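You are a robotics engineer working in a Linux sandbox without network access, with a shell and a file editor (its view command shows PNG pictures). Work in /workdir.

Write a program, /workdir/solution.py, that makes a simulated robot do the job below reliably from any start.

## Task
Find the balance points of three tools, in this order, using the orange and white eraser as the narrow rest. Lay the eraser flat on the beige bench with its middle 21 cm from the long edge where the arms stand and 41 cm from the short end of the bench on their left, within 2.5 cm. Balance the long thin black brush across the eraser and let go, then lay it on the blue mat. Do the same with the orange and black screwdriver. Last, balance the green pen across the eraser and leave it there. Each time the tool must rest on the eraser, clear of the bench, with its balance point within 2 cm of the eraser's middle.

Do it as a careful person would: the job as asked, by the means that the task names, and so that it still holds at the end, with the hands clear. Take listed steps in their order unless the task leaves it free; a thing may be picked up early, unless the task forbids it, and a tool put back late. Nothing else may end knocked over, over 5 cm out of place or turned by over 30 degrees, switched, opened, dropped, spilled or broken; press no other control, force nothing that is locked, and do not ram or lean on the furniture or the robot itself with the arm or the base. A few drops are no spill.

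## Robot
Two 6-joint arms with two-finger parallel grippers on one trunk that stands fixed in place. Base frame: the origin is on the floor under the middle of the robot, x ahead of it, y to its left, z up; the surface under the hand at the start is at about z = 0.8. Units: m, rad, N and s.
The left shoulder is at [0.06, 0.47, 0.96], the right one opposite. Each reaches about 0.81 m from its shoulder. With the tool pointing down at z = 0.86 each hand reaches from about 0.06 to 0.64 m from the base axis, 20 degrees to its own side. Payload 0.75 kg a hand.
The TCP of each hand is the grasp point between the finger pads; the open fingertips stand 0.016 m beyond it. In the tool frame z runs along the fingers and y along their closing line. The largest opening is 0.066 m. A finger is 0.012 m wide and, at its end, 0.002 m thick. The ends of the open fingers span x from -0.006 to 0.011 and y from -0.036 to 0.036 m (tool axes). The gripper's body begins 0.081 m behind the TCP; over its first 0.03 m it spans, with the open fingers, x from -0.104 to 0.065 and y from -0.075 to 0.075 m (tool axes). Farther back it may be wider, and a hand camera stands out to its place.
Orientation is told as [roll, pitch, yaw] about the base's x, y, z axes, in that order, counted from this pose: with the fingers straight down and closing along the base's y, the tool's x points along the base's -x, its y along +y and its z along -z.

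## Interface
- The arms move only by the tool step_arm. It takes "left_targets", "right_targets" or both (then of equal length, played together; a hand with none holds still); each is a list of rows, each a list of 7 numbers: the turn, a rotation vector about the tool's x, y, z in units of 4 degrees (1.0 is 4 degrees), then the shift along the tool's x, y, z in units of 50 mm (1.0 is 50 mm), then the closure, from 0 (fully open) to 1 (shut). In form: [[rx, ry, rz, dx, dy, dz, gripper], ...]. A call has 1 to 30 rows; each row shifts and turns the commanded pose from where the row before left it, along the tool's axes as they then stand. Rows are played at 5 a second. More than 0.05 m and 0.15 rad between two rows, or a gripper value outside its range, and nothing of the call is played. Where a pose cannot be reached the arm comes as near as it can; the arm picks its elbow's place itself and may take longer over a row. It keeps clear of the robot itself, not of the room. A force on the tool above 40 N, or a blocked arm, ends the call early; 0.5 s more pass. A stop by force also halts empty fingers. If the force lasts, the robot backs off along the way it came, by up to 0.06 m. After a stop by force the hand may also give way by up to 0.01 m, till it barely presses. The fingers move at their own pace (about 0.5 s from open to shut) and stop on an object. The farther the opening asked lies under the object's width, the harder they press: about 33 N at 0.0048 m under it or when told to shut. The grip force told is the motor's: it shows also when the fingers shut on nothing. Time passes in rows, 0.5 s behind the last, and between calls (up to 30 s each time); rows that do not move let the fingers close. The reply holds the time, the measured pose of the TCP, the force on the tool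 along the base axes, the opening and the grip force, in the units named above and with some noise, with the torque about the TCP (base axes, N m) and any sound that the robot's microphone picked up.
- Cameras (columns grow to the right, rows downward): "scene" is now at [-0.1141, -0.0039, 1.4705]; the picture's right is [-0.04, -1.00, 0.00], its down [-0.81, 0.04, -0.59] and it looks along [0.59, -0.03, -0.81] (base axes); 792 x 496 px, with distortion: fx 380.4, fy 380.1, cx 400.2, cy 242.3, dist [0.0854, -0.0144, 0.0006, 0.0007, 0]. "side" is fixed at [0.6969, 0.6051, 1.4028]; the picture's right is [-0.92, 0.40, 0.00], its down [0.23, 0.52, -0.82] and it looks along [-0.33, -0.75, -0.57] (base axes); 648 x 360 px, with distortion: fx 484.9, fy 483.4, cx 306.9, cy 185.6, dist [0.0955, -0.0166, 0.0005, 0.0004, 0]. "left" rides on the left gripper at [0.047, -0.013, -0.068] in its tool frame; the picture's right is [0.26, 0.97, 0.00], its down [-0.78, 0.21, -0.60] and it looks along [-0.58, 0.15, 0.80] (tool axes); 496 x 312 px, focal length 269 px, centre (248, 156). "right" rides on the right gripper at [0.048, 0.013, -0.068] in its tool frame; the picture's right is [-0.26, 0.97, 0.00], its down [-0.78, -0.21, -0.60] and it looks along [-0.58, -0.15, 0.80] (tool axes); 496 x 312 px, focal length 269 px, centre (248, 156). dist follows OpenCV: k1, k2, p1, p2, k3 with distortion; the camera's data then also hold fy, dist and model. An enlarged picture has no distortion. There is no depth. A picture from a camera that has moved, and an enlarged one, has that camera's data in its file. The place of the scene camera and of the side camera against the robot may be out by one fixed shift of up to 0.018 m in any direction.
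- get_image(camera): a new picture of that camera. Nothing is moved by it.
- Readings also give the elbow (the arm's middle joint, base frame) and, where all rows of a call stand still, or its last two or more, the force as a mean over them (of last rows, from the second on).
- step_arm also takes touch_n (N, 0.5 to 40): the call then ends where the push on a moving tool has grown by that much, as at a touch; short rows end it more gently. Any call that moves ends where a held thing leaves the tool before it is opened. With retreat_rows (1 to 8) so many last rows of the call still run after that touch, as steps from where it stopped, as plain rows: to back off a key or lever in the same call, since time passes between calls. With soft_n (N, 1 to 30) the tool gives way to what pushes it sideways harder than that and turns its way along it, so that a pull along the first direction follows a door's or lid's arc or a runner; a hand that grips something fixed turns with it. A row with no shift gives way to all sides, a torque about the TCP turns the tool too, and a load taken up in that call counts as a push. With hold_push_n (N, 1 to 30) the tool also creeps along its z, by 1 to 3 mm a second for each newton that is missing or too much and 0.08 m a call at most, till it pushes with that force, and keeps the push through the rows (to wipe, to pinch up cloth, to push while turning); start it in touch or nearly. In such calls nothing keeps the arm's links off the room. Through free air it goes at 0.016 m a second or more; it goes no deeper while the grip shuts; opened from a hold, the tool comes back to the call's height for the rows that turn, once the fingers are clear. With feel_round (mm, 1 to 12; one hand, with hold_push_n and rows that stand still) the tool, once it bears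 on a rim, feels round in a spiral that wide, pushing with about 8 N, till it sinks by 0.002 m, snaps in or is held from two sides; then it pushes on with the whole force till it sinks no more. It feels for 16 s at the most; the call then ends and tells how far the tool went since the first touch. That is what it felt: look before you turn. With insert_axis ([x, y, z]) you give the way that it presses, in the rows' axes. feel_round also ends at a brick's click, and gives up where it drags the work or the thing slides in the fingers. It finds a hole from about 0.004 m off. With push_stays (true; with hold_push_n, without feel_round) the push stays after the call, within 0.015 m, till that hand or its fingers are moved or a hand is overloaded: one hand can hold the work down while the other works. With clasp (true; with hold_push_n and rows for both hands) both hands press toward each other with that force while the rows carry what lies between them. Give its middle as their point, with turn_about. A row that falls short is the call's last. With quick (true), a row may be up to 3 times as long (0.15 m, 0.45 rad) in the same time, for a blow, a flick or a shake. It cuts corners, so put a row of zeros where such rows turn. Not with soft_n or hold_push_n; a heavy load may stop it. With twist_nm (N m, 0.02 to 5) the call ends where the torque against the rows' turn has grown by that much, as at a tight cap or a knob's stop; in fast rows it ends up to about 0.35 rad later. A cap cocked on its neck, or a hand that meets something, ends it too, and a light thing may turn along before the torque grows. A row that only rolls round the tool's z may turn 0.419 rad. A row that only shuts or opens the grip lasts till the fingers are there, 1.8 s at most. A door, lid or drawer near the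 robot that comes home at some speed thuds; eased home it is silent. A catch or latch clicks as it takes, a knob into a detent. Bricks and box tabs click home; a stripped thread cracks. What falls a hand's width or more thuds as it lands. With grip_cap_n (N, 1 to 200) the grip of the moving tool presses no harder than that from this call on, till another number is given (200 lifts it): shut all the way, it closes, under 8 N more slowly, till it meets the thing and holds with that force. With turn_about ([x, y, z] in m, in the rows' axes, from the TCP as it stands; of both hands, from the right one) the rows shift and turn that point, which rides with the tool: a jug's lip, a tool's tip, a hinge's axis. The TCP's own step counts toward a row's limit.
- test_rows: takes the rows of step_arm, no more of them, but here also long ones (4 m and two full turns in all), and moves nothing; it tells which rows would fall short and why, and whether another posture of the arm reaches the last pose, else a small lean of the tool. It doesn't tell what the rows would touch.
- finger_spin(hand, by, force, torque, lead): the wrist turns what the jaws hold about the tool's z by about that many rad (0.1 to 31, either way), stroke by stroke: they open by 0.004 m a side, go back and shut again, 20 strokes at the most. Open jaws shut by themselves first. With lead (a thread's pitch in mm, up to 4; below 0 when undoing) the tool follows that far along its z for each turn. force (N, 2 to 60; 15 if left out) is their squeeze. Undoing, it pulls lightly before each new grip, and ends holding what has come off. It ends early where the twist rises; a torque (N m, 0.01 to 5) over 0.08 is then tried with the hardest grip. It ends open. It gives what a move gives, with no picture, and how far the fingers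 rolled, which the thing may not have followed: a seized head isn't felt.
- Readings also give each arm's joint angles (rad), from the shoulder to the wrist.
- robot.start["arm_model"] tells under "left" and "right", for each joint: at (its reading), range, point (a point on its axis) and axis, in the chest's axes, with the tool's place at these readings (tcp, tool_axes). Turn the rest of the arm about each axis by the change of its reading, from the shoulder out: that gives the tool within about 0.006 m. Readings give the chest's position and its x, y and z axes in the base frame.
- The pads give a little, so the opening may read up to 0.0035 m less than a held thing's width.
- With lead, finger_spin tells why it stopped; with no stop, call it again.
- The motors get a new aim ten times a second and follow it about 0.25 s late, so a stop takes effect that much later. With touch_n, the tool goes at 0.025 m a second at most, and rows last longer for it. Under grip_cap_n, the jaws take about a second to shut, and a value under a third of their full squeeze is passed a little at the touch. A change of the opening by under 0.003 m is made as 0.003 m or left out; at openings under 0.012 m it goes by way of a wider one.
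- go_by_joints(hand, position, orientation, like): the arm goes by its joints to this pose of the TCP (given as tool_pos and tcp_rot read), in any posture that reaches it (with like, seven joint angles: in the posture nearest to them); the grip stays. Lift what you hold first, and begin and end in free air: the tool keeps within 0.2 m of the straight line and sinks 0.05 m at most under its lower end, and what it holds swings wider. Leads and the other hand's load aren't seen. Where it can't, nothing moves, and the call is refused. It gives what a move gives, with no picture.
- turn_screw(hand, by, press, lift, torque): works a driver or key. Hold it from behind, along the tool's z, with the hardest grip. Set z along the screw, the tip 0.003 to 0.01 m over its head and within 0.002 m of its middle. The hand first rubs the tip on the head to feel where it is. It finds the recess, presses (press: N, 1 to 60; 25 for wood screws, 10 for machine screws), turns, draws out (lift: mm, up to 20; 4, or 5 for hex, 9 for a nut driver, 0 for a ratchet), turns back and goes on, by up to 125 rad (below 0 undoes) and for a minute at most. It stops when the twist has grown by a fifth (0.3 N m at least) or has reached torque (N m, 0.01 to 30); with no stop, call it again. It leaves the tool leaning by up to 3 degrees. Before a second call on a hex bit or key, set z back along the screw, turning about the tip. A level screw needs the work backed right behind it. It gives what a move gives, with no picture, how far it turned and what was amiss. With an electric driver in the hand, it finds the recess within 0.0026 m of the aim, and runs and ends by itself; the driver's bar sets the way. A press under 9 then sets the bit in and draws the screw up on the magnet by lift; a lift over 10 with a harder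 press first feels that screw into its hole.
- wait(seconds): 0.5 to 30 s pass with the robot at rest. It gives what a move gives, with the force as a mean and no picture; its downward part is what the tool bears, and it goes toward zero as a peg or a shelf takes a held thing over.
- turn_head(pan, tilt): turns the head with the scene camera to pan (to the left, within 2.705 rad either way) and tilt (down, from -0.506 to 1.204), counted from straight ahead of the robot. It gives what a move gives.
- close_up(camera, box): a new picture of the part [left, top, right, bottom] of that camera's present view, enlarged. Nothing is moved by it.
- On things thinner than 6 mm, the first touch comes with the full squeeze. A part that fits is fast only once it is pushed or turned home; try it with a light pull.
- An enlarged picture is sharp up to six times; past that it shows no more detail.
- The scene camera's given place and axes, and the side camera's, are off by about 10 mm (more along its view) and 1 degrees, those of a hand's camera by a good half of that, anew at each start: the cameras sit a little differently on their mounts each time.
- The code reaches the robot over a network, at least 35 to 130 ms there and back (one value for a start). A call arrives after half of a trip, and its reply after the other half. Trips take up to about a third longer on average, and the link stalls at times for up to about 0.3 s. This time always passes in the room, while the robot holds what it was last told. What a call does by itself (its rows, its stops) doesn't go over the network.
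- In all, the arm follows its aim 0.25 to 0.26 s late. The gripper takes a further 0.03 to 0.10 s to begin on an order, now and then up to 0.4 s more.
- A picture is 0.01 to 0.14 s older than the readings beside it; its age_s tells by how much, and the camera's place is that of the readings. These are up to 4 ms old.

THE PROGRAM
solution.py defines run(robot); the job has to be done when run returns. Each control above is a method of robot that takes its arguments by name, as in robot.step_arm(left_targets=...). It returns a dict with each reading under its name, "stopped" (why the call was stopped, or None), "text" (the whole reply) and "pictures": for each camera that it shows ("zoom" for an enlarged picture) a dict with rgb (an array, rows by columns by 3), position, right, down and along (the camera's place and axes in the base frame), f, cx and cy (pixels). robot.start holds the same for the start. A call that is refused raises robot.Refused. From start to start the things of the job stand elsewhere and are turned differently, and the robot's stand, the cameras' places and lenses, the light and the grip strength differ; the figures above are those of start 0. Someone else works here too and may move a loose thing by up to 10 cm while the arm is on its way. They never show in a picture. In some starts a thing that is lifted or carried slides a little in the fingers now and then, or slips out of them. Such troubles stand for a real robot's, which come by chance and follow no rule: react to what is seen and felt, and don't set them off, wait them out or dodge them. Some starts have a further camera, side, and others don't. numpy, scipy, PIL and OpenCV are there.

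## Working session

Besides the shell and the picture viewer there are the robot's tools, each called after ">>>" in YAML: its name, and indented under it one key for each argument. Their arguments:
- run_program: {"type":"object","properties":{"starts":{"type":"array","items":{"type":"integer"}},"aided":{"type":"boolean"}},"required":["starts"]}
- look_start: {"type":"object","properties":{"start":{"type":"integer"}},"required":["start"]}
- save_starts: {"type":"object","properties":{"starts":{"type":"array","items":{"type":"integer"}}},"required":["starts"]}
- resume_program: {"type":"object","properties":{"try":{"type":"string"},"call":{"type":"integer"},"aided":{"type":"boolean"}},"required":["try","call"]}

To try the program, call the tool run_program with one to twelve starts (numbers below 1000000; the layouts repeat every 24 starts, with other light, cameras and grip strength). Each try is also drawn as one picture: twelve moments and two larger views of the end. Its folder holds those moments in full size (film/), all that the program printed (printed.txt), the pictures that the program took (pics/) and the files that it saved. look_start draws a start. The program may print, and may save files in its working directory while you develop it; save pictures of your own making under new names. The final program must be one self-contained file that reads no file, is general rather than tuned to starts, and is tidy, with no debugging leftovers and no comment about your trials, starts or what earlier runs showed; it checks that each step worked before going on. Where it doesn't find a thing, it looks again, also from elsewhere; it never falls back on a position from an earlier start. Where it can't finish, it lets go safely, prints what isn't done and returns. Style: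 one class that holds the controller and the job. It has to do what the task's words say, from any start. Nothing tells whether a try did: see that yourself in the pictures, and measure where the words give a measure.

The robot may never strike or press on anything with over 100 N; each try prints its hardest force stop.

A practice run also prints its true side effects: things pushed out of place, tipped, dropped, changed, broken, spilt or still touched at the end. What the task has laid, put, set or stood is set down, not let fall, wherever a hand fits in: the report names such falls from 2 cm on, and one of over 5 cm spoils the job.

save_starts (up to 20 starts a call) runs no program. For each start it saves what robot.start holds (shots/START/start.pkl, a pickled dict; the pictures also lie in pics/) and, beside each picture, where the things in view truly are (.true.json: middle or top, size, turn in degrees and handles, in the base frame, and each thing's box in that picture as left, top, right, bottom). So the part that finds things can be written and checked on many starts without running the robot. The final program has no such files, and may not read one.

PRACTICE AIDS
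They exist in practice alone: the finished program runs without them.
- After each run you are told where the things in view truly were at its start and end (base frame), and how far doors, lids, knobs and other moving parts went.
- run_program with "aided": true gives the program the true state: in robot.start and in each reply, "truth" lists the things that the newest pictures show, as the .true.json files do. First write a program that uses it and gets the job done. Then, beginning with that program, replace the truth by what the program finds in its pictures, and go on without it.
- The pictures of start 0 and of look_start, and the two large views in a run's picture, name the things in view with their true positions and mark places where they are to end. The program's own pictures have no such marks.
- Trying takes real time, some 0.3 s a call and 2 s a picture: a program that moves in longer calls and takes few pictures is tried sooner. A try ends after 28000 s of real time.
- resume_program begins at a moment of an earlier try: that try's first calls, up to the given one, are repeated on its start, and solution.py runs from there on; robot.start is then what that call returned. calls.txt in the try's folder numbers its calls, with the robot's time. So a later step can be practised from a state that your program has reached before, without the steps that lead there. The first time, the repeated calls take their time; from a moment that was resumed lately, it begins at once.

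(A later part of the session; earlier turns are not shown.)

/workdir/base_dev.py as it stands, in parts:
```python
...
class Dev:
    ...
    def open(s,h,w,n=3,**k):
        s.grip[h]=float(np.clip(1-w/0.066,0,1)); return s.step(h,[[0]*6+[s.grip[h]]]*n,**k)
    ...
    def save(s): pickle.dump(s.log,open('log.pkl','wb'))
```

```bash
cd /workdir && sed -n 760,1080p solution.py
```

```text
    def find(self, name, views):
        """Seek a thing over the whole bench, and check the likeliest places in a closer picture."""
        middle = resting(name, (0.5, -0.05, BENCH_Z), 0)
        finds = [(*search(view, self.camera_pose(view), self.pieces(name), self.hidden(view, name), middle,
                          (0.36, 0.62), np.radians(np.arange(0, 180 if name == "mat" else 360, 4))), view)
                 for view in views]
        for score, pose, view in sorted(finds, key=lambda find: -find[0]):
            if score > 0.35:
                self.assume_resting(name, pose)
                if self.look("scene", name) or (view.camera in HANDS and self.locate(view, name)):
                    return
                del self.anchors[name]

    def map_clutter(self, views):
        """Note where the bench is covered by things that aren't the job's."""
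        xs, ys = np.arange(0.015, 0.65, 0.005), -np.arange(0.015, 1.15, 0.005)
        places = apply(self.pose("bench"), box(xs, ys, (0,))).reshape(len(xs), len(ys), 3)
        covered = np.zeros(places.shape[:2], bool)
        for view in views:
            pixels = from_above(view, self.camera_pose(view), places)
            known = self.cover(view, [*HANDS, *(name for name in self.anchors if name != "bench")], 4)
            covered |= (1 - sample(view.shares[BEIGE], pixels)) * in_sight(known, pixels) > 0.7
        covered = cv2.morphologyEx(np.uint8(covered), cv2.MORPH_OPEN, np.ones((5, 5), np.uint8)) > 0
        feet = places[::2, ::2][covered[::2, ::2]]
        self.clutter = np.vstack([feet + (0, 0, height) for height in np.linspace(0, CLUTTER_HEIGHT, 8)])

    def turn_head(self, pan, tilt):
        if np.abs(np.subtract(self.reading["head pan, tilt"], (pan, tilt))).max() > 0.02:
            self.take_reading(self.robot.turn_head(pan=pan, tilt=tilt))
            self.take_reading(self.robot.wait(seconds=0.5))
            self.overview = self.robot.get_image(camera="scene")["pictures"]["scene"]
            self.loosen("scene", SCENE_ERROR / 3)

    def missing(self):
        return [name for name in ("bench", "screwdriver", "pen", "brush", "eraser", "mat") if name not in self.anchors]

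    def survey(self):
        """With the arms out of the way, find everything; what doesn't show is sought from elsewhere."""
        for hand in HANDS:
            self.park(hand)
        self.turn_head(*HEAD_POSES[0])
        for name in THINGS[:0:-1]:
            if name in self.anchors and not self.look("scene", name):
                del self.anchors[name]
        for head_pose in HEAD_POSES:
            if self.missing():
                self.turn_head(*head_pose)
                self.scan_with_head()
        self.turn_head(*HEAD_POSES[0])
        for hand in HANDS:
            if self.missing() and "bench" in self.anchors:
                self.scan_with_hand(hand)
        if self.missing():
            raise RuntimeError("can't find the " + " or the ".join(self.missing()))

    def scan_with_head(self):
        views = [self.scene_view((0.47, y, BENCH_Z), 0.46) for y in (0.17, -0.27)]
        if "bench" not in self.anchors:
            self.find_bench(views[0])
        if "bench" in self.anchors:
            for name in self.missing():
                self.find(name, views)
            for view in views:
                self.confirm(view, ["bench"])
            self.map_clutter(views)

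    def scan_with_hand(self, hand):
        side = np.sign(self.arms[hand].shoulder[1])
        for x, y, heading in ((0.27, 0.35, 0), (0.27, 0.15, 0), (0.45, 0.3, 0.8)):
            if self.missing():
                self.move(hand, lying((x, side * y, 1.02), -side * heading) @ frame(DOWN))
                view = self.hand_view(hand)
                for name in self.missing():
                    self.find(name, [view])
        self.park(hand)

    # ---------------------------------------------------------------- moving

    def play(self, hand, steps):
        """Play steps of the commanded pose (shift and turn in the tool's axes) as rows."""
        rows = [[*map(float, step[3:] / np.radians(4)), *map(float, step[:3] / 0.05), self.closures[hand]]
                for step in steps]
        for first in range(0, len(rows), 30):
            targets = {hand + "_targets": rows[first:first + 30]}
            self.take_reading(self.robot.step_arm(grip_cap_n=GRIP_FORCE, **targets))
            if self.reading["stopped"]:
                self.aims[hand] = self.angles[hand]
                raise RuntimeError(f"the {hand} arm stopped: {self.reading['stopped']}")

    def aim(self, hand, postures):
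        """Lead the commanded pose through these joint angles."""
        arm, steps = self.arms[hand], []
        poses = [forward(arm, angles) for angles in (self.aims[hand], *postures)]
        for before, after in zip(poses, poses[1:]):
            whole = difference(inverse(before) @ after)
            count = int(max(np.linalg.norm(whole[:3]) / 0.048, np.linalg.norm(whole[3:]) / 0.145)) + 1
            steps += [difference(inverse(nudge(whole * i / count)) @ nudge(whole * (i + 1) / count))
                      for i in range(count)]
        self.parked.discard(hand)
        self.play(hand, steps + [np.zeros(6)])
        low, high = friction_band(arm, self.angles[hand])
        self.aims[hand] = np.clip(postures[-1], self.angles[hand] - high - 0.03, self.angles[hand] - low + 0.03)

    def move(self, hand, goal, pace=0.03):
        """Move the tool straight to a true pose, leading each joint by what friction holds it back."""
        arm = self.arms[hand]
        postures = np.unwrap(backward(arm, straight_path(arm, self.pose(hand), goal, pace)), axis=0)
        postures += self.angles[hand] - postures[0]
        lag, commands = self.angles[hand] - self.aims[hand], []
        excess = lag - np.clip(lag, *friction_band(arm, postures[0]))
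        for before, after in zip(postures, postures[1:]):
            low, high = friction_band(arm, after)
            sliding = np.where(after > before, low + np.minimum(excess, 0), high + np.maximum(excess, 0))
            lag = lag + (sliding - lag) * ramp(np.abs(after - before), 0.001, 0.003)
            commands.append(after - lag)
        self.aim(hand, commands)

    def settle(self, hand, goal, tolerance=0.0015):
        """Move gently to a pose, and correct what is left of the way unless the tool is held up."""
        for _ in range(5):
            error = difference(inverse(self.pose(hand)) @ goal)
            if np.linalg.norm(error[:3]) < tolerance and np.linalg.norm(error[3:]) < 8 * tolerance:
                break
            self.move(hand, goal, 0.008)
            if self.held_up(hand, goal):
                break

    def held_up(self, hand, goal):
        return self.pose(hand)[2, 3] > goal[2, 3] + 0.001 and self.reading[hand + "_force"][2] > TOUCH_FORCE

    def relax(self, hand):
        """Ease the commands off, so that friction alone holds the arm where it is."""
        low, high = friction_band(self.arms[hand], self.angles[hand])
        self.aim(hand, [self.angles[hand] - (2 * low + high) / 3])

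    def touch_down(self, hand, goal):
        """Lower the tool through a pose till it is held up, and take the load off again."""
        self.settle(hand, raised(goal, 0.004))
        shortfall = 0
        for _ in range(8):
            height = self.pose(hand)[2, 3] - goal[2, 3] - 0.0025
            self.move(hand, raised(goal, height))
            missed = self.pose(hand)[2, 3] - goal[2, 3] - height
            shortfall = shortfall + missed if missed > 0.001 else 0
            if shortfall > 0.0035 or self.held_up(hand, raised(goal, height)) or height < -0.007:
                break
        self.relax(hand)

    def set_opening(self, hand, width):
        closure = float(np.clip(1 - width / FULL_OPENING, 0, 1))
        if closure != self.closures[hand]:
            self.closures[hand] = closure
            self.play(hand, np.zeros((3, 6)))

    def hover(self, hand, pose, name=None):
        """Stand the hand upright, facing as this pose does: above it, or where its camera overlooks a thing."""
        ahead, shoulder = np.cross(pose[:3, 1], (0, 0, 1))[:2], self.arms[hand].shoulder[:2]
        reach = (self.pose(name)[:2, 3] - 0.08 * ahead if name else pose[:2, 3]) - shoulder
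        place = shoulder + reach * np.clip(np.hypot(*reach), 0.2, 0.52) / np.hypot(*reach)
        self.move(hand, lying((*place, BENCH_Z + 0.12), np.arctan2(ahead[1], ahead[0])) @ frame(DOWN))

    def withdraw(self, hand):
        """Lift the empty hand straight out from among the things."""
        if self.pose(hand)[2, 3] < BENCH_Z + 0.1:
            self.move(hand, raised(self.pose(hand), 0.04), 0.01)
            self.hover(hand, self.pose(hand))
        self.set_opening(hand, FULL_OPENING)

    def park(self, hand):
        if hand not in self.parked:
            self.withdraw(hand)
            self.move(hand, frame(DOWN, PARKING[hand]))
            self.aims[hand] = backward(self.arms[hand], frame(DOWN, PARKING[hand])[None])[0]
            self.take_reading(self.robot.go_by_joints(hand=hand, position=list(PARKING[hand]), orientation=[0, 0, 0],
                                                      like=list(self.reading[hand + "_joint angles"])))
            self.parked.add(hand)

    # ---------------------------------------------------------------- planning

    def spot(self):
        """The eraser's wanted pose, with its length across the bench."""
        return self.pose("bench") @ frame(None, (SPOT_FROM_FRONT - RAIL_WIDTH, -SPOT_FROM_LEFT, AXIS_HEIGHT["eraser"]))

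    def mat_inset(self, points):
        """How far points lie inside the mat's edges."""
        return (np.array(MAT_SIZE[:2]) / 2 - np.abs(apply(inverse(self.pose("mat")), points)[..., :2])).min(axis=-1)

    def spot_distance(self, points, half_length):
        """How far points lie from the strip that the eraser and a tool across it take up."""
        beyond = np.abs(apply(inverse(self.spot()), points)[..., :2]) - (0.031, half_length)
        return np.linalg.norm(np.maximum(beyond, 0), axis=-1)

    def gap(self, name, poses, other):
        """The gap, seen from above, between a thing at these poses and another where it lies."""
        axis = apply(self.pose(other), spine(other))[:, :2]
        distances = cKDTree(axis).query(apply(poses, spine(name))[..., :2])[0]
        return distances.min(axis=-1) - (WIDTH[name] + WIDTH[other]) / 2

    def crowding(self, name, poses):
        """The cost of laying a thing at these poses for its nearness to everything else."""
        gaps = [self.gap(name, poses, other) for other in self.others(name)]
        distances = cKDTree(self.clutter).query(apply(poses, spine(name)), distance_upper_bound=0.07)[0]
        gap = np.min(gaps + [distances.min(axis=1) - WIDTH[name] / 2], axis=0)
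        return np.where(gap > 0.008, 4 * ramp(gap, 0.04, 0.008) ** 2, np.inf)

    def spot_goals(self, name):
        turns = np.radians([0, 15, -15])
        poses = np.array([self.spot() @ lying((0, 0, 0), angle + flip) for flip in (0, np.pi) for angle in turns])
        return SimpleNamespace(support="bench", poses=poses, costs=np.tile(6 * np.abs(turns), 2))

    def balance_goals(self, name):
        eraser = self.pose("eraser")
        above = (*eraser[:2, 3], BENCH_Z + 2 * AXIS_HEIGHT["eraser"] + AXIS_HEIGHT[name])
        poses = np.array([lying(above, heading_of(eraser) + angle) @ frame(None, (-self.balance_points[name], 0, 0))
                          for angle in (np.pi / 2, -np.pi / 2)])
        gap = np.min([self.gap(name, poses, other) for other in TOOLS if other != name], axis=0)
        return SimpleNamespace(support="eraser", poses=poses, costs=3 * ramp(gap, 0.02, 0))

    def mat_goals(self, name):
        """Poses on the mat; the brush leaves the screwdriver's best place free."""
        places = box(np.arange(-0.1, 0.101, 0.01), np.arange(-0.07, 0.071, 0.01), (MAT_SIZE[2] / 2,))
        poses = self.pose("mat") @ np.array([resting(name, place, heading) for place in places
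                                             for heading in np.radians(np.arange(0, 360, 15))])
        points = apply(poses, spine(name))
        inset = self.mat_inset(points).min(axis=1) - WIDTH[name] / 4
        costs = self.crowding(name, poses) + 3 * ramp(inset, 0.025, 0) ** 2 + 250 * np.maximum(-inset, 0)
        if name == "brush" and "screwdriver" not in self.balanced:
            later = self.mat_goals("screwdriver")
            best = np.argmin(np.min([self.laying_costs(grasp, later) for grasp in self.grasps("screwdriver")], axis=0))
            distances = cKDTree(apply(later.poses[best], spine("screwdriver"))).query(points)[0].min(axis=1)
            costs = costs + 5 * ramp(distances, 0.055, 0.035)
        return SimpleNamespace(support="mat", poses=poses, costs=costs)

    def free_goals(self, name):
        """Poses on the bare bench, away from its edges and from the eraser's spot."""
        places = box(np.arange(0.03, 0.36, 0.025), -np.arange(0.06, 0.85, 0.03), (0,))
        poses = np.array([resting(name, place, heading) for place in places
                          for heading in np.radians(np.arange(0, 360, 30))])
        margin = (apply(poses, spine(name))[..., :2] * (1, -1)).min(axis=(1, 2))
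        poses, margin = self.pose("bench") @ poses[margin > 0], margin[margin > 0]
        points = apply(poses, spine(name))
        free = (self.spot_distance(points, 0.1).min(axis=1) > 0.035) & (self.mat_inset(points).max(axis=1) < -0.02)
        costs = self.crowding(name, poses[free]) + ramp(margin[free], 0.04, 0)
        return SimpleNamespace(support="bench", poses=poses[free], costs=costs)

    def relay_goals(self, name, goals):
        """Free poses, each with the cost of taking the thing on from there to a goal."""
        relays = self.free_goals(name)
        relays.costs += np.min([strain(self.arms[grasp.hand], relays.poses @ grasp.pose)
                                + self.laying_costs(grasp, goals).min() for grasp in self.grasps(name)], axis=0)
        return relays

    def grasps(self, name):
        """Ways to hold a thing by its sides (the tool's pose in its frame); one that keeps failing costs more."""
        balance, depth = np.clip(self.balance_points[name], *GRIP_STRETCH[name]), min(AXIS_HEIGHT[name], 0.009)
        tips = corners_of(fingers(0, DARK))
        for way, tilt in itertools.product((1, -1), np.radians([0, 10, 18, 25, 31, 36, 40])):
            rotation = turn([0, 0, (way < 0) * np.pi]) @ turn([0, -tilt, 0]) @ DOWN
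            height = -depth - (tips @ rotation[2]).min()
            for along in np.unique(np.clip(balance + np.array([-0.05, -0.024, 0, 0.024, 0.05]), *GRIP_STRETCH[name])):
                pose = frame(rotation, (along - rotation[0] @ (0.003, 0, 0.011), 0, height))
                cost = (tilt / 0.35) ** 2 + ((way * (balance - along) - 0.008) / 0.03) ** 2
                for hand in HANDS:
                    kind = (name, hand, way, tilt)
                    yield SimpleNamespace(hand=hand, pose=pose, kind=kind, cost=cost + 3 * (self.attempts[kind] // 2))

    def laying_costs(self, grasp, goals):
        arm = self.arms[grasp.hand]
        wrists = apply(goals.poses, [grasp.pose[:3, 3] - arm.last * grasp.pose[:3, 2]])[:, 0]
        near = np.isfinite(goals.costs) & (np.linalg.norm(wrists - arm.shoulder, axis=1) < arm.upper + arm.fore)
        costs = np.full(len(near), np.inf)
        if near.any():
            costs[near] = grasp.cost + goals.costs[near] + strain(arm, goals.poses[near] @ grasp.pose)
        return costs

    def obstacles(self, name):
        """What the hand must keep off while it handles a thing."""
        poses = {other: self.pose(other) for other in self.others(name)}
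        everything = np.vstack([apply(pose, self.clouds[other]) for other, pose in poses.items()] + [self.clutter])
        return SimpleNamespace(things=poses, clutter=cKDTree(self.clutter), points=everything)

    def room(self, name, pose, obstacles):
        """The best opening for the hand round a thing at this pose, with its cost and its clearance."""
        choices = []
        for spare, cost in ((0.028, 0), (0.02, 0.3), (0.012, 1.5), (0.008, 3)):
            opening = WIDTH[name] + spare
            if opening not in self.clouds:
                pieces = fingers(opening, DARK)
                self.clouds[opening] = np.vstack([cloud(pieces[::4], 0.003), cloud(pieces, 0.012), self.clouds["hand"]])
            points = apply(pose, self.clouds[opening])
            points = points[points[:, 2] < BENCH_Z + CLUTTER_HEIGHT + 0.02]
            to_things = min(clearance(other, apply(inverse(lies), points)) for other, lies in obstacles.things.items())
            to_clutter = obstacles.clutter.query(points, distance_upper_bound=0.02)[0].min(initial=0.02)
            crowded = 10 * ramp(to_things, 0.007, -0.001) ** 2 + 3000 * max(-to_things, 0)
            crowded += 20 * ramp(to_clutter, 0.02, 0.004) ** 2
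            choices.append(SimpleNamespace(cost=cost + crowded, opening=opening, clearance=to_things))
            if crowded < 0.2:
                break
        return min(choices, key=lambda choice: choice.cost)

    def carry_height(self, name, grasp, start, end, obstacles):
        """How high a thing's underside must ride over the bench; infinite if the arm can't follow."""
        arm = self.arms[grasp.hand]
        path = straight_path(arm, start, end, 0.015)
        if len(path) > 4 and not np.isfinite(strain(arm, path[2:-2])).all():
            return np.inf
        swept = apply(path @ inverse(grasp.pose), spine(name)).reshape(-1, 3)[:, :2]
        under = cKDTree(swept).query(obstacles.points[:, :2], distance_upper_bound=WIDTH[name] / 2 + 0.012)[0]
        return np.max(obstacles.points[np.isfinite(under), 2], initial=BENCH_Z + 0.004) - BENCH_Z + 0.014

    def plan(self, name, goals, grasps):
        """The cheapest way to take a thing to one of the goals, or None."""
        obstacles, lies = self.obstacles(name), unrolled(self.pose(name))
        detours = 2 * np.linalg.norm(apply(goals.poses, spine(name)) - apply(lies, spine(name)), axis=2).max(axis=1)
        candidates = []
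        for grasp in grasps:
            start = lies @ grasp.pose
            cost = 0 if self.holder[name] else strain(self.arms[grasp.hand], start[None])[0]
            if np.isfinite(cost):
                room = self.room(name, start, obstacles)
                costs = cost + room.cost + detours + self.laying_costs(grasp, goals)
```

```bash
cd /workdir && sed -n 1080,1370p solution.py
```

```text
                costs = cost + room.cost + detours + self.laying_costs(grasp, goals)
                candidates += [SimpleNamespace(cost=costs[i], grasp=grasp, room=room, goal=goals.poses[i])
                               for i in np.argsort(costs)[:40] if np.isfinite(costs[i])]
        best, least = None, np.inf
        for plan in sorted(candidates, key=lambda plan: plan.cost)[:200]:
            if plan.cost < least:
                end = plan.goal @ plan.grasp.pose
                height = self.carry_height(name, plan.grasp, lies @ plan.grasp.pose, end, obstacles)
                plan.cost += self.room(name, end, obstacles).cost + (max(height - 0.027, 0) / 0.015) ** 2
                if plan.cost < least:
                    best, least = plan, plan.cost
                    best.support, best.on_support = goals.support, inverse(self.pose(goals.support)) @ plan.goal
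        return best

    # ---------------------------------------------------------------- handling

    def underside(self, name):
        """How high a thing's or a hand's lowest point is over the bench."""
        return apply(self.pose(name), corners_of(self.pieces(name)))[:, 2].min() - BENCH_Z

    def approach(self, name, grasp, opening):
        """Close in to just above a thing, looking at each stage; tell whether it has stayed where it was."""
        hand, expected = grasp.hand, self.pose(name)

        def has_stayed(allowed):
            if not (self.look(hand, name) or self.look("scene", name)):
                raise RuntimeError(f"the {name} isn't where it was")
            shift = np.abs(apply(self.pose(name), spine(name)) - apply(expected, spine(name))).max()
            return shift < allowed and on_edge(name, self.pose(name)) == on_edge(name, expected)

        self.park(HANDS[hand == "left"])
        self.withdraw(hand)
        self.hover(hand, unrolled(expected) @ grasp.pose, name)
        if not has_stayed(0.012):
            return False
        self.move(hand, raised(unrolled(self.pose(name)) @ grasp.pose, 0.055), 0.02)
        self.set_opening(hand, opening)
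        if not has_stayed(0.02):
            return False
        self.settle(hand, raised(unrolled(self.pose(name)) @ grasp.pose, 2 * AXIS_HEIGHT[name] + 0.008), 0.003)
        return has_stayed(0.02)

    def pick(self, name, plan):
        """Grip a thing that the hand stands over, and lift it a little."""
        hand, target = plan.grasp.hand, unrolled(self.pose(name)) @ plan.grasp.pose
        if apply(target, corners_of(self.pieces(hand)))[:, 2].min() < BENCH_Z + 0.0045:
            self.touch_down(hand, target)
        else:
            self.settle(hand, raised(target, -0.001))
        if self.pose(hand)[2, 3] > target[2, 3] + 0.007:
            raise RuntimeError(f"the fingers don't get down beside the {name}")
        in_hand = difference(plan.grasp.pose @ inverse(self.pose(hand)) @ self.pose(name)) * (1, 0, 1, 0, 1, 0)
        self.set_opening(hand, 0)
        self.jostle(name)
        self.assume(name, self.pose(hand) @ inverse(plan.grasp.pose) @ nudge(in_hand), HELD_ERROR, hand)
        self.check_grip(name)
        self.move(hand, raised(self.pose(hand), 0.016), 0.006)
        self.check_hold(name)

    def draw_aside(self, name):
        """Draw the fingertips across a thing's top, which parts it from its neighbours or rolls it off its edge."""
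        lies = unrolled(self.pose(name))

        def space(push):
            edges = apply(inverse(self.pose("bench")) @ push, lies[:3, 3])[:2] * (1, -1)
            return min(*edges - 0.02, *(self.gap(name, push @ lies, other) for other in self.others(name)))

        grasp = min(self.grasps(name), key=lambda it: it.cost + strain(self.arms[it.hand], lies[None] @ it.pose)[0])
        push = max((frame(None, side * max(WIDTH[name], 0.014) * lies[:3, 1]) for side in (-1, 1)), key=space)
        hand = grasp.hand
        if self.approach(name, grasp, FULL_OPENING):
            height = apply(self.pose(name), corners_of(self.solids[name]))[:, 2].max() - BENCH_Z
            top = unrolled(self.pose(name)) @ grasp.pose
            top[2, 3] = self.pose(hand)[2, 3] - self.underside(hand) + height
            self.move(hand, raised(top, 0.03))
            self.set_opening(hand, 0)
            self.touch_down(hand, top)
            self.move(hand, push @ raised(self.pose(hand), -0.004), 0.003)
            self.assume_resting(name, push @ lies)
            self.survey()

    def jostle(self, name):
        """Allow for the things next to this one having been brushed."""
        for other in self.others(name):
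            if self.gap(name, self.pose(name), other) < 0.03:
                self.loosen(other, JOSTLE_ERROR)

    def check_grip(self, name):
        if self.opening(self.holder[name]) < 0.003:
            raise RuntimeError(f"the {name} isn't in the fingers")

    def check_hold(self, name, *also):
        """Feel that a thing is still held, see how it sits and where these others are; return those that show."""
        self.check_grip(name)
        self.loosen(name, SLIDE_ERROR)
        return self.look(self.holder[name], name, *also) + self.look("scene", name, *also)

    def present_grasp(self, name):
        """How a thing is held now, leaving out any roll about its own axis."""
        hand = self.holder[name]
        pose = inverse(self.pose(name)) @ self.pose(hand)
        roll = np.arctan(pose[2, 1] / pose[1, 1])
        return SimpleNamespace(hand=hand, pose=frame(turn([-roll, 0, 0])) @ pose, cost=0)

    def carry(self, name, goal):
        """Carry a held thing low over whatever is in the way, to above its goal."""
        grasp = self.present_grasp(name)
        end = goal @ grasp.pose
        height = self.carry_height(name, grasp, self.pose(grasp.hand), end, self.obstacles(name))
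        if not np.isfinite(height):
            raise RuntimeError(f"the {name} can't be carried as it is held")
        for pose, pace in ((self.pose(name), 0.008), (goal, 0.016)):
            riding = lying((*pose[:2, 3], BENCH_Z + AXIS_HEIGHT[name] + height), heading_of(pose), pitch_of(goal))
            self.move(grasp.hand, riding @ grasp.pose, pace)

    def lay(self, name, plan):
        """Carry a held thing to its goal, line it up by sight, set it down and let go."""
        hand = self.holder[name]
        watched = [] if plan.support == "bench" else [plan.support]

        def goal():
            pose = self.pose(plan.support) @ plan.on_support
            if watched and np.linalg.norm(pose[:2, 3] - plan.goal[:2, 3]) > 0.015:
                raise RuntimeError(f"the {plan.support} has moved")
            return lying((*pose[:2, 3], plan.goal[2, 3]), heading_of(pose), pitch_of(plan.goal))

        def target():
            return goal() @ self.present_grasp(name).pose

        self.carry(name, goal())
        found = self.check_hold(name, *watched)
        if plan.support == "eraser":
            self.settle(hand, raised(target(), 0.006))
            if "eraser" not in found + self.check_hold(name, "eraser") or not self.eraser_in_place():
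                raise RuntimeError("the eraser isn't where it was")
            self.settle(hand, raised(target(), 0.003))
            for _ in range(3):
                if self.pose(hand)[2, 3] > target()[2, 3] + 0.0005:
                    self.move(hand, target())
            self.relax(hand)
        else:
            self.touch_down(hand, target())
        self.check_grip(name)
        self.let_go(name)

    def let_go(self, name):
        hand = self.holder[name]
        opening = self.room(name, self.pose(hand), self.obstacles(name)).opening
        self.jostle(name)
        self.assume_resting(name, self.pose(name))
        self.set_opening(hand, max(self.opening(hand) + 0.006, 0.014))
        self.set_opening(hand, opening)
        self.withdraw(hand)

    def bring(self, name, make_goals):
        """Take a thing to one of its goals, by way of a free place if no single grip serves."""
        relayed = False
        for _ in range(8):
            if on_edge(name, self.pose(name)):
                self.draw_aside(name)
                continue
            goals, grasps = make_goals(name), list(self.grasps(name))
            plan = direct = self.plan(name, goals, grasps)
            if not direct or (direct.cost > 7 and not relayed):
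                relay = self.plan(name, self.relay_goals(name, goals), grasps)
                if relay and (not direct or relay.cost + 4 < direct.cost):
                    plan = relay
            if not plan:
                raise RuntimeError(f"the {name} or its place is out of reach")
            self.attempts[plan.grasp.kind] += 1
            if plan.room.clearance < -0.0025:
                self.draw_aside(name)
            elif self.approach(name, plan.grasp, plan.room.opening):
                self.pick(name, plan)
                self.lay(name, plan)
                self.attempts.clear()
                self.hover(plan.grasp.hand, self.pose(plan.grasp.hand), name)
                self.take_reading(self.robot.wait(seconds=3 if plan.support == "eraser" else 0.5))
                names = [name, "eraser"] if plan.support == "eraser" else [name]
                if name not in self.look(plan.grasp.hand, *names) + self.look("scene", *names):
                    raise RuntimeError(f"the {name} isn't where it was laid")
                if plan is direct:
                    return
                relayed = True
        raise RuntimeError(f"the {name} hasn't got to its place")

    def free_hands(self):
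        """Set down whatever is still held, at the nearest free place or else right below."""
        for name in LOOSE:
            hand = self.holder.get(name)
            if not hand:
                continue
            try:
                self.check_hold(name)
                plan = self.plan(name, self.free_goals(name), [self.present_grasp(name)])
                if plan:
                    self.lay(name, plan)
            except RuntimeError as setback:
                print(f"Setback: {setback}.")
            if self.holder[name]:
                if self.opening(hand) > 0.003:
                    self.touch_down(hand, raised(self.pose(hand), -min(self.underside(name), self.underside(hand))))
                self.let_go(name)

    # ---------------------------------------------------------------- the job

    def eraser_in_place(self):
        eraser = self.pose("eraser")
        return np.linalg.norm(eraser[:2, 3] - self.spot()[:2, 3]) < 0.014 and not on_edge("eraser", eraser)

    def on_mat(self, name):
        return self.mat_inset(self.pose(name)[:3, 3]) > 0.018 and not on_edge(name, self.pose(name))

    def rests_balanced(self, name):
        offset = apply(self.pose(name), (self.balance_points[name], 0, 0)) - self.pose("eraser")[:3, 3]
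        return self.eraser_in_place() and self.underside(name) > 0.0035 and np.hypot(*offset[:2]) < 0.016

    def on_eraser(self, name):
        return self.gap(name, self.pose(name), "eraser") < -0.008

    def balance(self, name):
        """Lay a tool across the eraser; if it tips, its balance point lies from there toward the low end."""
        self.bring(name, self.balance_goals)
        if self.rests_balanced(name):
            self.balanced.add(name)
            print(f"The {name} balances {1000 * self.balance_points[name]:+.0f} mm from its middle toward its tip.")
        elif self.on_eraser(name) and self.eraser_in_place():
            pose, corners = self.pose(name), corners_of(self.solids[name])
            rest = apply(inverse(pose), self.pose("eraser")[:3, 3])[0]
            toward_tip = corners[np.argmin(apply(pose, corners)[:, 2]), 0] > rest
            limits = (rest + 0.007, None) if toward_tip else (None, rest - 0.007)
            self.balance_points[name] = np.clip(self.balance_points[name], *limits)
            print(f"The {name} has tipped toward its {'tip' if toward_tip else 'back end'}.")

    def next_step(self):
        """What to do next as things now lie: a function and its arguments, or None when all is done."""
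        for name in TOOLS[:2]:
            if name in self.balanced and not self.on_mat(name):
                return self.bring, name, self.mat_goals
        due = next((name for name in TOOLS[:2] if name not in self.balanced), "pen")
        in_place = self.eraser_in_place()
        if in_place and due in self.balanced and self.rests_balanced(due):
            return None
        for name in TOOLS:
            distance = self.spot_distance(apply(self.pose(name), spine(name)), 0.011 if name == due else 0.075).min()
            if (distance < WIDTH[name] / 2 + 0.016 or self.on_eraser(name)) and (name != due or not in_place):
                return self.bring, name, self.free_goals
        return (self.balance, due) if in_place else (self.bring, "eraser", self.spot_goals)

    def undone(self):
        """The parts of the job that aren't done, in words."""
        if self.missing():
            return [f"the {name} isn't found" for name in self.missing()]
        parts = [f"the {name} hasn't been balanced" for name in TOOLS[:2] if name not in self.balanced]
        parts += [f"the {name} isn't on the mat" for name in TOOLS[:2] if not self.on_mat(name)]
        parts += [] if self.eraser_in_place() else ["the eraser isn't at its spot"]
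        return parts + ([] if self.rests_balanced("pen") else ["the pen isn't balanced"])

    def run(self):
        for hand in HANDS:
            self.hand_view(hand, self.robot.start["pictures"][hand])
        unsure, setbacks = True, 0
        for _ in range(MAX_STEPS):
            try:
                if unsure or not self.next_step():
                    self.free_hands()
                    self.survey()
                    unsure = False
                step = self.next_step()
                if not step:
                    print("Done: the brush and the screwdriver lie on the mat, and the pen is balanced.")
                    return
                step[0](*step[1:])
                setbacks = 0
            except (RuntimeError, self.robot.Refused) as setback:
                print(f"Setback: {setback}.")
                unsure, setbacks = True, setbacks + 1
                if setbacks > 5:
                    break
        try:
            self.free_hands()
            for hand in HANDS:
                self.park(hand)
        except (RuntimeError, self.robot.Refused) as setback:
            print(f"Setback: {setback}.")
        print("Not done: " + "; ".join(self.undone()) + ".")


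def run(robot):
    BalanceJob(robot).run()
```

```bash
cd /workdir && cat > unused.py <<'EOF'
import ast, re, collections
src=open('solution.py').read()
t=ast.parse(src)
words=collections.Counter(re.findall(r'[A-Za-z_][A-Za-z_0-9]*',src))
for n in ast.walk(t):
    if isinstance(n,(ast.FunctionDef,ast.ClassDef)) and words[n.name]<2: print('def',n.name)
    if isinstance(n,ast.Name) and isinstance(n.ctx,ast.Store) and words[n.id]<2: print('name',n.id,n.lineno)
    if isinstance(n,ast.Attribute) and isinstance(n.ctx,ast.Store) and words[n.attr]<2: print('attr',n.attr,n.lineno)
for f in ast.walk(t):
    if isinstance(f,ast.FunctionDef):
        st={n.id for n in ast.walk(f) if isinstance(n,ast.Name) and isinstance(n.ctx,ast.Store)}|{a.arg for a in f.args.args}
        ld={n.id for n in ast.walk(f) if isinstance(n,ast.Name) and isinstance(n.ctx,ast.Load)}
        u=st-ld-{'_','self'}
        if u: print(f.name,u)
EOF
python unused.py; tail -c 60 solution.py | od -c | tail -3
```

```text
def __init__
spot_goals {'name'}
0000040                   B   a   l   a   n   c   e   J   o   b   (   r
0000060   o   b   o   t   )   .   r   u   n   (   )  \n
0000074
```

>>> run_program:
  starts: [25,28,29,30,33,35]

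```text
start 25: the program ran to its end; ended at 351 s after 283 calls; force stops 0; side effects: none; picture: runs/014_start25/film.png
truly, at the start (base frame, m): eraser middle [0.348, -0.079, 0.806], turned 180.0 degrees; test bench top [0.61, -0.6, 0.8], turned 180.0 degrees; flux brush middle [0.36, 0.01, 0.804], turned 180.0 degrees; rework mat top [0.624, -0.1, 0.802], turned 153.0 degrees; cross screwdriver middle [0.4, 0.247, 0.815], turned 180.0 degrees; pen middle [0.277, -0.381, 0.805], turned 180.0 degrees; rework mat middle [0.624, -0.1, 0.801], turned 153.0 degrees
truly, at the end (base frame, m): eraser middle [0.419, -0.148, 0.806], turned 179.0 degrees; test bench top [0.61, -0.6, 0.8], turned 180.0 degrees; flux brush middle [0.639, -0.14, 0.807], turned -161.0 degrees; rework mat top [0.624, -0.1, 0.802], turned 153.0 degrees; cross screwdriver middle [0.599, -0.085, 0.818], turned 18.0 degrees; pen middle [0.417, -0.148, 0.817], turned -90.0 degrees; small board tray middle [0.612, -0.525, 0.832], turned 180.0 degrees
truly, parts that move: tray clamp air switch turns from 0 (shut) to 90 (open) degrees: 0 at the start, 0 to 0 on the way, 0 at the end
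The brush balances -1 mm from its middle toward its tip.
The screwdriver balances -17 mm from its middle toward its tip.
The pen balances +0 mm from its middle toward its tip.
Done: the brush and the screwdriver lie on the mat, and the pen is balanced.

start 28: the program ran to its end; ended at 381 s after 321 calls; force stops 0; side effects: none; picture: runs/014_start28/film.png
truly, at the start (base frame, m): eraser middle [0.395, -0.038, 0.806], turned 180.0 degrees; test bench top [0.61, -0.65, 0.8], turned 180.0 degrees; flux brush middle [0.458, 0.064, 0.804], turned 180.0 degrees; rework mat top [0.699, -0.13, 0.802], turned -169.0 degrees; cross screwdriver middle [0.443, 0.141, 0.815], turned 180.0 degrees; pen middle [0.302, -0.307, 0.805], turned 180.0 degrees; rework mat middle [0.699, -0.13, 0.801], turned -169.0 degrees
truly, at the end (base frame, m): eraser middle [0.421, -0.199, 0.806], turned 180.0 degrees; test bench top [0.61, -0.65, 0.8], turned 180.0 degrees; flux brush middle [0.655, -0.118, 0.807], turned 40.0 degrees; rework mat top [0.7, -0.13, 0.802], turned -169.0 degrees; cross screwdriver middle [0.697, -0.181, 0.818], turned 26.0 degrees; pen middle [0.42, -0.199, 0.817], turned -90.0 degrees; small board tray middle [0.612, -0.575, 0.832], turned 180.0 degrees
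truly, parts that move: tray clamp air switch turns from 0 (shut) to 90 (open) degrees: 0 at the start, 0 to 0 on the way, 0 at the end
The brush balances -1 mm from its middle toward its tip.
The screwdriver balances -17 mm from its middle toward its tip.
The pen balances +0 mm from its middle toward its tip.
Done: the brush and the screwdriver lie on the mat, and the pen is balanced.

start 29: the program ran to its end; ended at 354 s after 305 calls; force stops 0; side effects: none; picture: runs/014_start29/film.png
truly, at the start (base frame, m): eraser middle [0.278, -0.068, 0.806], turned 180.0 degrees; test bench top [0.61, -0.55, 0.8], turned 180.0 degrees; flux brush middle [0.302, 0.03, 0.804], turned 180.0 degrees; rework mat top [0.611, -0.197, 0.802], turned -1.0 degrees; cross screwdriver middle [0.407, 0.259, 0.815], turned 180.0 degrees; pen middle [0.365, -0.187, 0.805], turned 180.0 degrees
truly, at the end (base frame, m): eraser middle [0.418, -0.099, 0.806], turned -180.0 degrees; test bench top [0.61, -0.55, 0.8], turned 180.0 degrees; flux brush middle [0.571, -0.167, 0.807], turned -151.0 degrees; rework mat top [0.611, -0.197, 0.802], turned -1.0 degrees; cross screwdriver middle [0.611, -0.217, 0.818], turned 30.0 degrees; pen middle [0.417, -0.098, 0.817], turned -90.0 degrees; near tester start button middle [0.502, -0.882, 0.931], slid to -0.0 (shut 0.0, open 0.004); small board tray middle [0.612, -0.475, 0.832], turned 180.0 degrees
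truly, parts that move: near tester start button slides from 0 (shut) to 4 (open) mm: -0 at the start, -0 to -0 on the way, -0 at the end; tray clamp air switch turns from 0 (shut) to 90 (open) degrees: 0 at the start, 0 to 0 on the way, 0 at the end; main switch turns from 0 (shut) to 90 (open) degrees: 90 at the start, 90 to 90 on the way, 90 at the end
The brush balances -1 mm from its middle toward its tip.
The screwdriver balances -17 mm from its middle toward its tip.
The pen balances +0 mm from its middle toward its tip.
Done: the brush and the screwdriver lie on the mat, and the pen is balanced.

start 30: the program ran to its end; ended at 363 s after 304 calls; force stops 0; side effects: none; picture: runs/014_start30/film.png
truly, at the start (base frame, m): eraser middle [0.258, -0.031, 0.806], turned 180.0 degrees; test bench top [0.61, -0.6, 0.8], turned 180.0 degrees; flux brush middle [0.368, 0.053, 0.804], turned 180.0 degrees; rework mat top [0.624, -0.147, 0.802], turned 3.0 degrees; cross screwdriver middle [0.333, 0.199, 0.815], turned 180.0 degrees; pen middle [0.432, -0.35, 0.805], turned 180.0 degrees; rework mat middle [0.624, -0.147, 0.801], turned 3.0 degrees
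truly, at the end (base frame, m): eraser middle [0.421, -0.149, 0.806], turned 180.0 degrees; test bench top [0.61, -0.6, 0.8], turned 180.0 degrees; flux brush middle [0.552, -0.111, 0.807], turned -132.0 degrees; rework mat top [0.624, -0.147, 0.802], turned 3.0 degrees; cross screwdriver middle [0.594, -0.149, 0.818], turned 48.0 degrees; pen middle [0.421, -0.149, 0.817], turned -90.0 degrees; small board tray middle [0.612, -0.525, 0.832], turned 180.0 degrees
truly, parts that move: tray clamp air switch turns from 0 (shut) to 90 (open) degrees: 0 at the start, 0 to 0 on the way, 0 at the end
Setback: the eraser isn't where it was.
The brush balances -1 mm from its middle toward its tip.
The screwdriver balances -17 mm from its middle toward its tip.
The pen balances +0 mm from its middle toward its tip.
Done: the brush and the screwdriver lie on the mat, and the pen is balanced.

start 33: the program ran to its end; ended at 319 s after 282 calls; force stops 0; side effects: none; picture: runs/014_start33/film.png
truly, at the start (base frame, m): eraser middle [0.265, -0.104, 0.806], turned -180.0 degrees; test bench top [0.61, -0.65, 0.8], turned -180.0 degrees; flux brush middle [0.451, -0.008, 0.804], turned -180.0 degrees; rework mat top [0.661, -0.164, 0.802], turned 89.0 degrees; cross screwdriver middle [0.376, 0.115, 0.815], turned -180.0 degrees; pen middle [0.464, -0.422, 0.805], turned -180.0 degrees; rework mat middle [0.661, -0.164, 0.801], turned 89.0 degrees; small board tray middle [0.612, -0.575, 0.832], turned 180.0 degrees
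truly, at the end (base frame, m): eraser middle [0.418, -0.198, 0.806], turned -180.0 degrees; test bench top [0.61, -0.65, 0.8], turned -180.0 degrees; flux brush middle [0.631, -0.142, 0.807], turned -136.0 degrees; rework mat top [0.661, -0.163, 0.802], turned 89.0 degrees; cross screwdriver middle [0.661, -0.194, 0.818], turned 44.0 degrees; pen middle [0.415, -0.198, 0.817], turned -89.0 degrees; small board tray middle [0.612, -0.575, 0.832], turned 180.0 degrees
truly, parts that move: tray clamp air switch turns from 0 (shut) to 90 (open) degrees: 0 at the start, 0 to 0 on the way, 0 at the end
The brush balances -1 mm from its middle toward its tip.
The screwdriver balances -17 mm from its middle toward its tip.
The pen balances +0 mm from its middle toward its tip.
Done: the brush and the screwdriver lie on the mat, and the pen is balanced.

start 35: the program ran to its end; ended at 421 s after 368 calls; force stops 0; side effects: none; picture: runs/014_start35/film.png
truly, at the start (base frame, m): eraser middle [0.315, -0.142, 0.806], turned 180.0 degrees; test bench top [0.61, -0.55, 0.8], turned 180.0 degrees; flux brush middle [0.281, 0.16, 0.804], turned 180.0 degrees; rework mat top [0.621, -0.099, 0.802], turned 1.0 degrees; cross screwdriver middle [0.378, 0.09, 0.815], turned 180.0 degrees; pen middle [0.394, -0.181, 0.805], turned 180.0 degrees; rework mat middle [0.621, -0.099, 0.801], turned 1.0 degrees
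truly, at the end (base frame, m): eraser middle [0.418, -0.099, 0.806], turned 180.0 degrees; test bench top [0.61, -0.55, 0.8], turned 180.0 degrees; flux brush middle [0.55, -0.061, 0.807], turned 46.0 degrees; rework mat top [0.621, -0.099, 0.802], turned 1.0 degrees; cross screwdriver middle [0.611, -0.118, 0.818], turned 31.0 degrees; pen middle [0.418, -0.098, 0.817], turned -90.0 degrees; near tester start button middle [0.502, -0.882, 0.931], slid to -0.0 (shut 0.0, open 0.004); small board tray middle [0.612, -0.475, 0.832], turned 180.0 degrees
truly, parts that move: near tester start button slides from 0 (shut) to 4 (open) mm: -0 at the start, -0 to -0 on the way, -0 at the end; tray clamp air switch turns from 0 (shut) to 90 (open) degrees: 0 at the start, 0 to 0 on the way, 0 at the end
The brush balances -1 mm from its middle toward its tip.
The screwdriver balances -17 mm from its middle toward its tip.
The pen balances +0 mm from its middle toward its tip.
Done: the brush and the screwdriver lie on the mat, and the pen is balanced.
```

View /workdir/runs/014_start30/film.png

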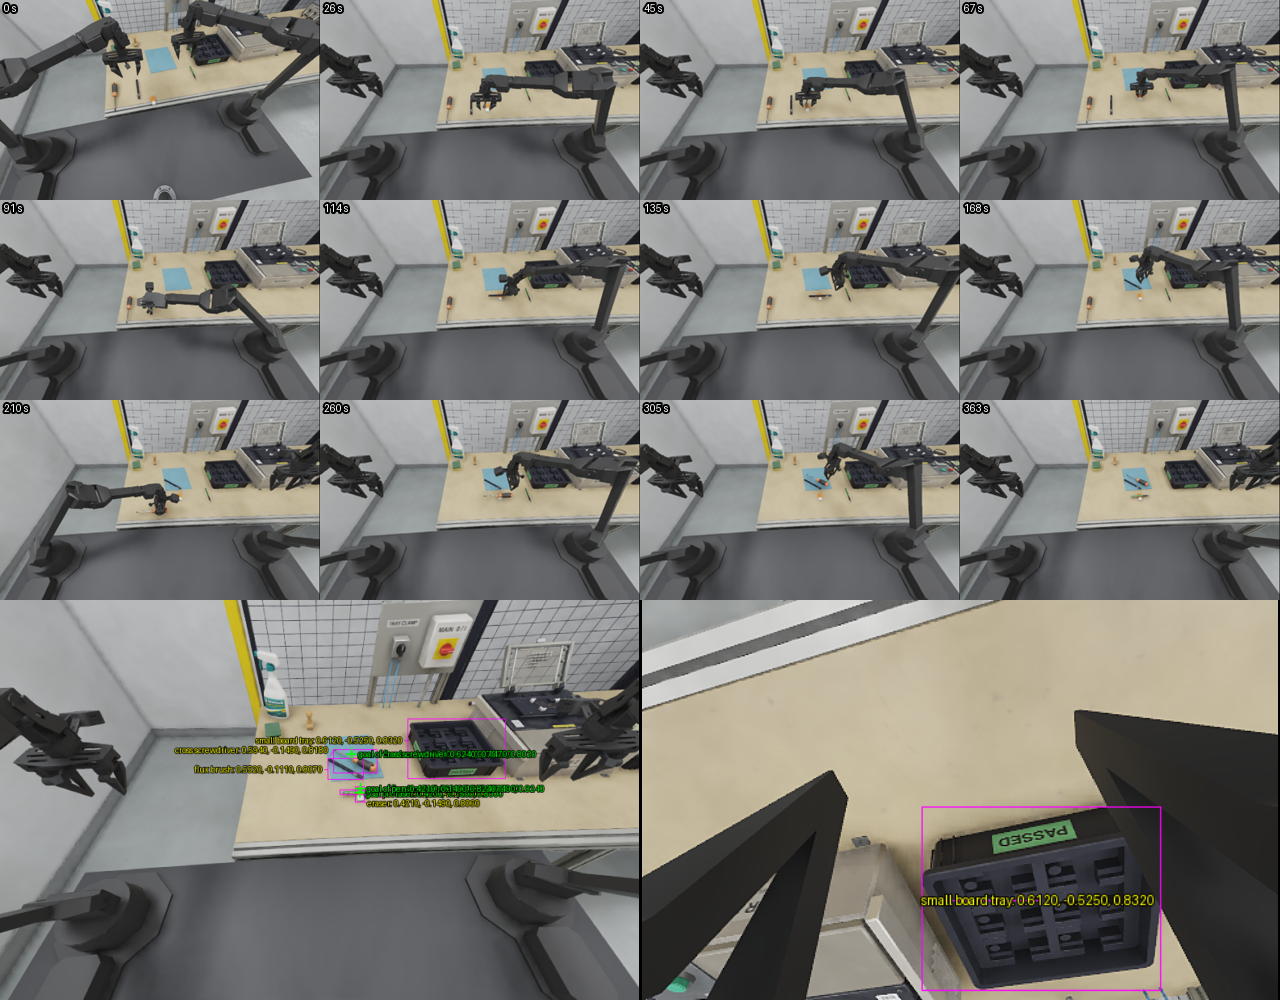

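```bash
cd /workdir/runs/014_start30 && ls; ls pics | wc -l; ls pics | head -20; grep -n "wait" calls.txt | head -20; head -20 calls.txt | cut -c1-200
```

```text
calls.txt
film
film.png
pics
printed.txt
solution.py
190
000_left.json
000_left.png
000_right.json
000_right.png
000_scene.json
000_scene.png
000_side.json
000_side.png
008_scene.json
008_scene.png
009_zoom.json
009_zoom.png
010_zoom.json
010_zoom.png
011_zoom.json
011_zoom.png
012_zoom.json
012_zoom.png
013_zoom.json
013_zoom.png
6:6 11.2 s wait
68:68 80.2 s wait
112:112 133.2 s wait
145:145 170.5 s wait
181:181 217.4 s wait
219:219 265.9 s wait
254:254 306.2 s wait
295:295 356.9 s wait
1 3.9 s step_arm
2 4.8 s go_by_joints
3 8.0 s step_arm
4 8.8 s go_by_joints
5 10.1 s turn_head
6 11.2 s wait
7 11.3 s get_image
8 11.4 s close_up
9 11.6 s close_up
10 11.7 s close_up
11 12.6 s close_up
12 13.6 s close_up
13 14.2 s close_up
14 14.9 s close_up
15 15.5 s close_up
16 20.0 s step_arm
17 20.1 s get_image
18 22.1 s step_arm
19 23.7 s step_arm
20 23.8 s get_image
```

```bash
cd /workdir && cat > checks.py <<'EOF'
import sys, os, glob
from PIL import Image, ImageDraw
out=sys.argv[1]; rows=[]
for d in sys.argv[2:]:
    calls=[l.split() for l in open(d+'/calls.txt')]
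    ims=[]
    for i,c in enumerate(calls):
        if c[3]=='wait' and float(c[1])-float(calls[i-1][1])>2.8:
            n=int(c[0])
            for k in (n+2,):
                for f in glob.glob(f'{d}/pics/{k:03d}_*.png'):
                    im=Image.open(f).convert('RGB'); w,h=im.size
                    im=im.crop((0,h*0.2,w,h*0.8)).resize((480,180))
                    ImageDraw.Draw(im).text((3,3),f"{os.path.basename(d)} {c[1]}s",fill=(255,0,0))
                    ims.append(im)
    rows.append(ims)
W=max(map(len,rows))
M=Image.new('RGB',(480*W,180*len(rows)))
for r,ims in enumerate(rows):
    for c,im in enumerate(ims): M.paste(im,(480*c,180*r))
M.save(out)
EOF
python checks.py chk014.png runs/014_*
```

```text
(no output)
```

View /workdir/chk014.png

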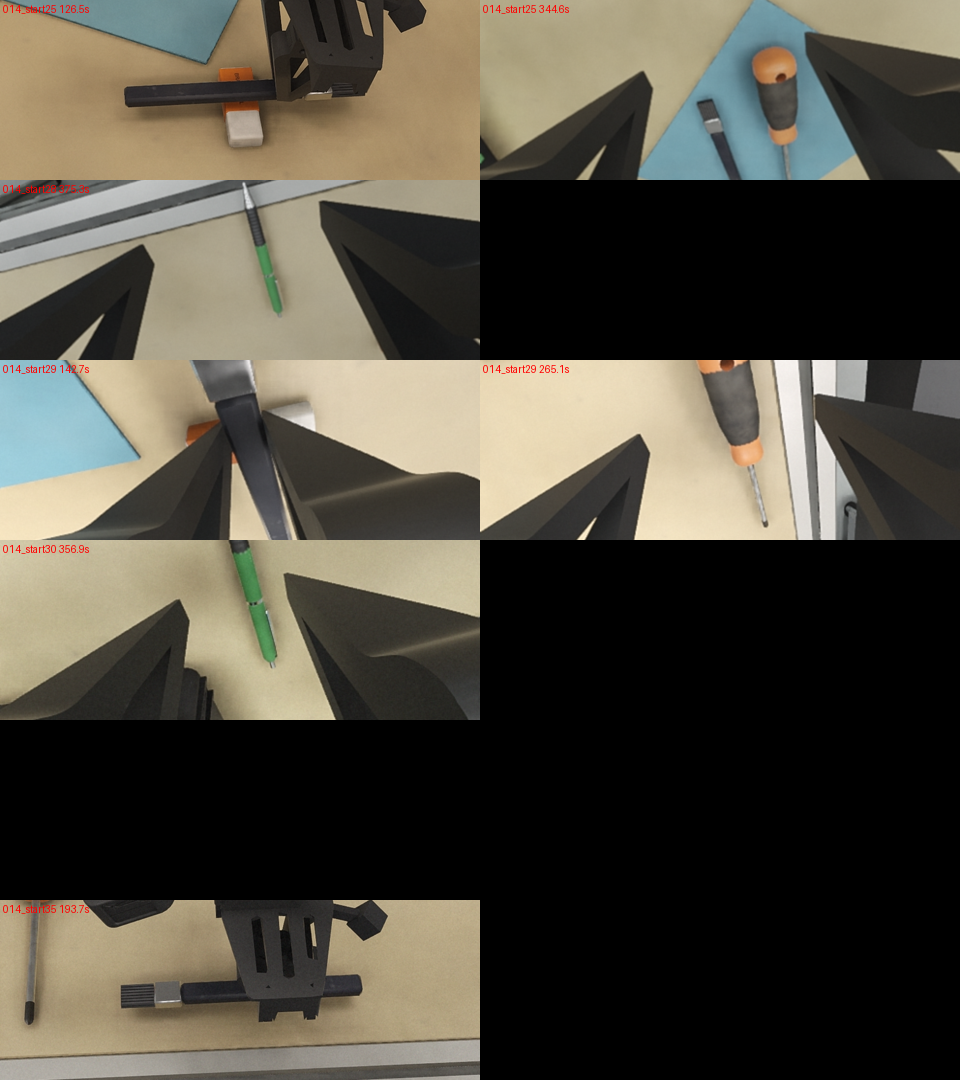

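```bash
cd /workdir/runs/014_start30 && ls pics/*.png | tr '\n' ' ' | sed 's/pics\///g'; echo; grep -E "get_image|close_up" calls.txt | awk '{printf "%s:%s ", $1, substr($4,1,1)}'; cat pics/009_zoom.json
```

```text
000_left.png 000_right.png 000_scene.png 000_side.png 008_scene.png 009_zoom.png 010_zoom.png 011_zoom.png 012_zoom.png 013_zoom.png 014_zoom.png 015_zoom.png 016_zoom.png 019_right.png 022_right.png 023_zoom.png 031_zoom.png 032_zoom.png 033_zoom.png 034_zoom.png 035_zoom.png 038_right.png 041_right.png 044_right.png 057_right.png 058_zoom.png 062_right.png 063_zoom.png 081_right.png 082_zoom.png 084_right.png 088_right.png 093_right.png 103_right.png 104_zoom.png 109_right.png 110_zoom.png 117_right.png 118_zoom.png 133_right.png 134_zoom.png 137_right.png 140_right.png 142_right.png 147_right.png 148_zoom.png 152_right.png 153_zoom.png 171_right.png 172_zoom.png 177_left.png 180_left.png 182_left.png 189_left.png 190_zoom.png 194_left.png 195_zoom.png 211_left.png 212_zoom.png 217_right.png 220_right.png 222_right.png 230_right.png 231_zoom.png 234_right.png 235_zoom.png 240_right.png 241_zoom.png 253_right.png 254_zoom.png 256_right.png 259_right.png 261_right.png 267_right.png 268_zoom.png 271_right.png 272_zoom.png 291_right.png 292_zoom.png 294_right.png 297_right.png 299_right.png 311_right.png 312_zoom.png 315_right.png 316_zoom.png 319_right.png 320_zoom.png 334_right.png 335_zoom.png 339_zoom.png 340_zoom.png 341_zoom.png 342_zoom.png 343_zoom.png 
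7:g 8:c 9:c 10:c 11:c 12:c 13:c 14:c 15:c 17:g 20:g 21:c 27:c 28:c 29:c 30:c 31:c 33:g 36:g 38:g 49:g 50:c 53:g 54:c 69:g 70:c 72:g 75:g 79:g 88:g 89:c 92:g 93:c 99:g 100:c 113:g 114:c 116:g 119:g 121:g 125:g 126:c 129:g 130:c 146:g 147:c 151:g 154:g 156:g 162:g 163:c 166:g 167:c 182:g 183:c 187:g 190:g 192:g 199:g 200:c 203:g 204:c 208:g 209:c 220:g 221:c 223:g 226:g 228:g 233:g 234:c 237:g 238:c 255:g 256:c 258:g 261:g 263:g 274:g 275:c 278:g 279:c 282:g 283:c 296:g 297:c 300:c 301:c 302:c 303:c 304:c {"position": [-0.111, -0.0048, 1.4742], "right": [-0.0497, -0.9988, 0.0], "down": [-0.782, 0.0389, -0.6221], "along": [0.6213, -0.0309, -0.783], "f": 771.4, "cx": 566.4, "cy": 274.9, "age_s": 0.039}
```

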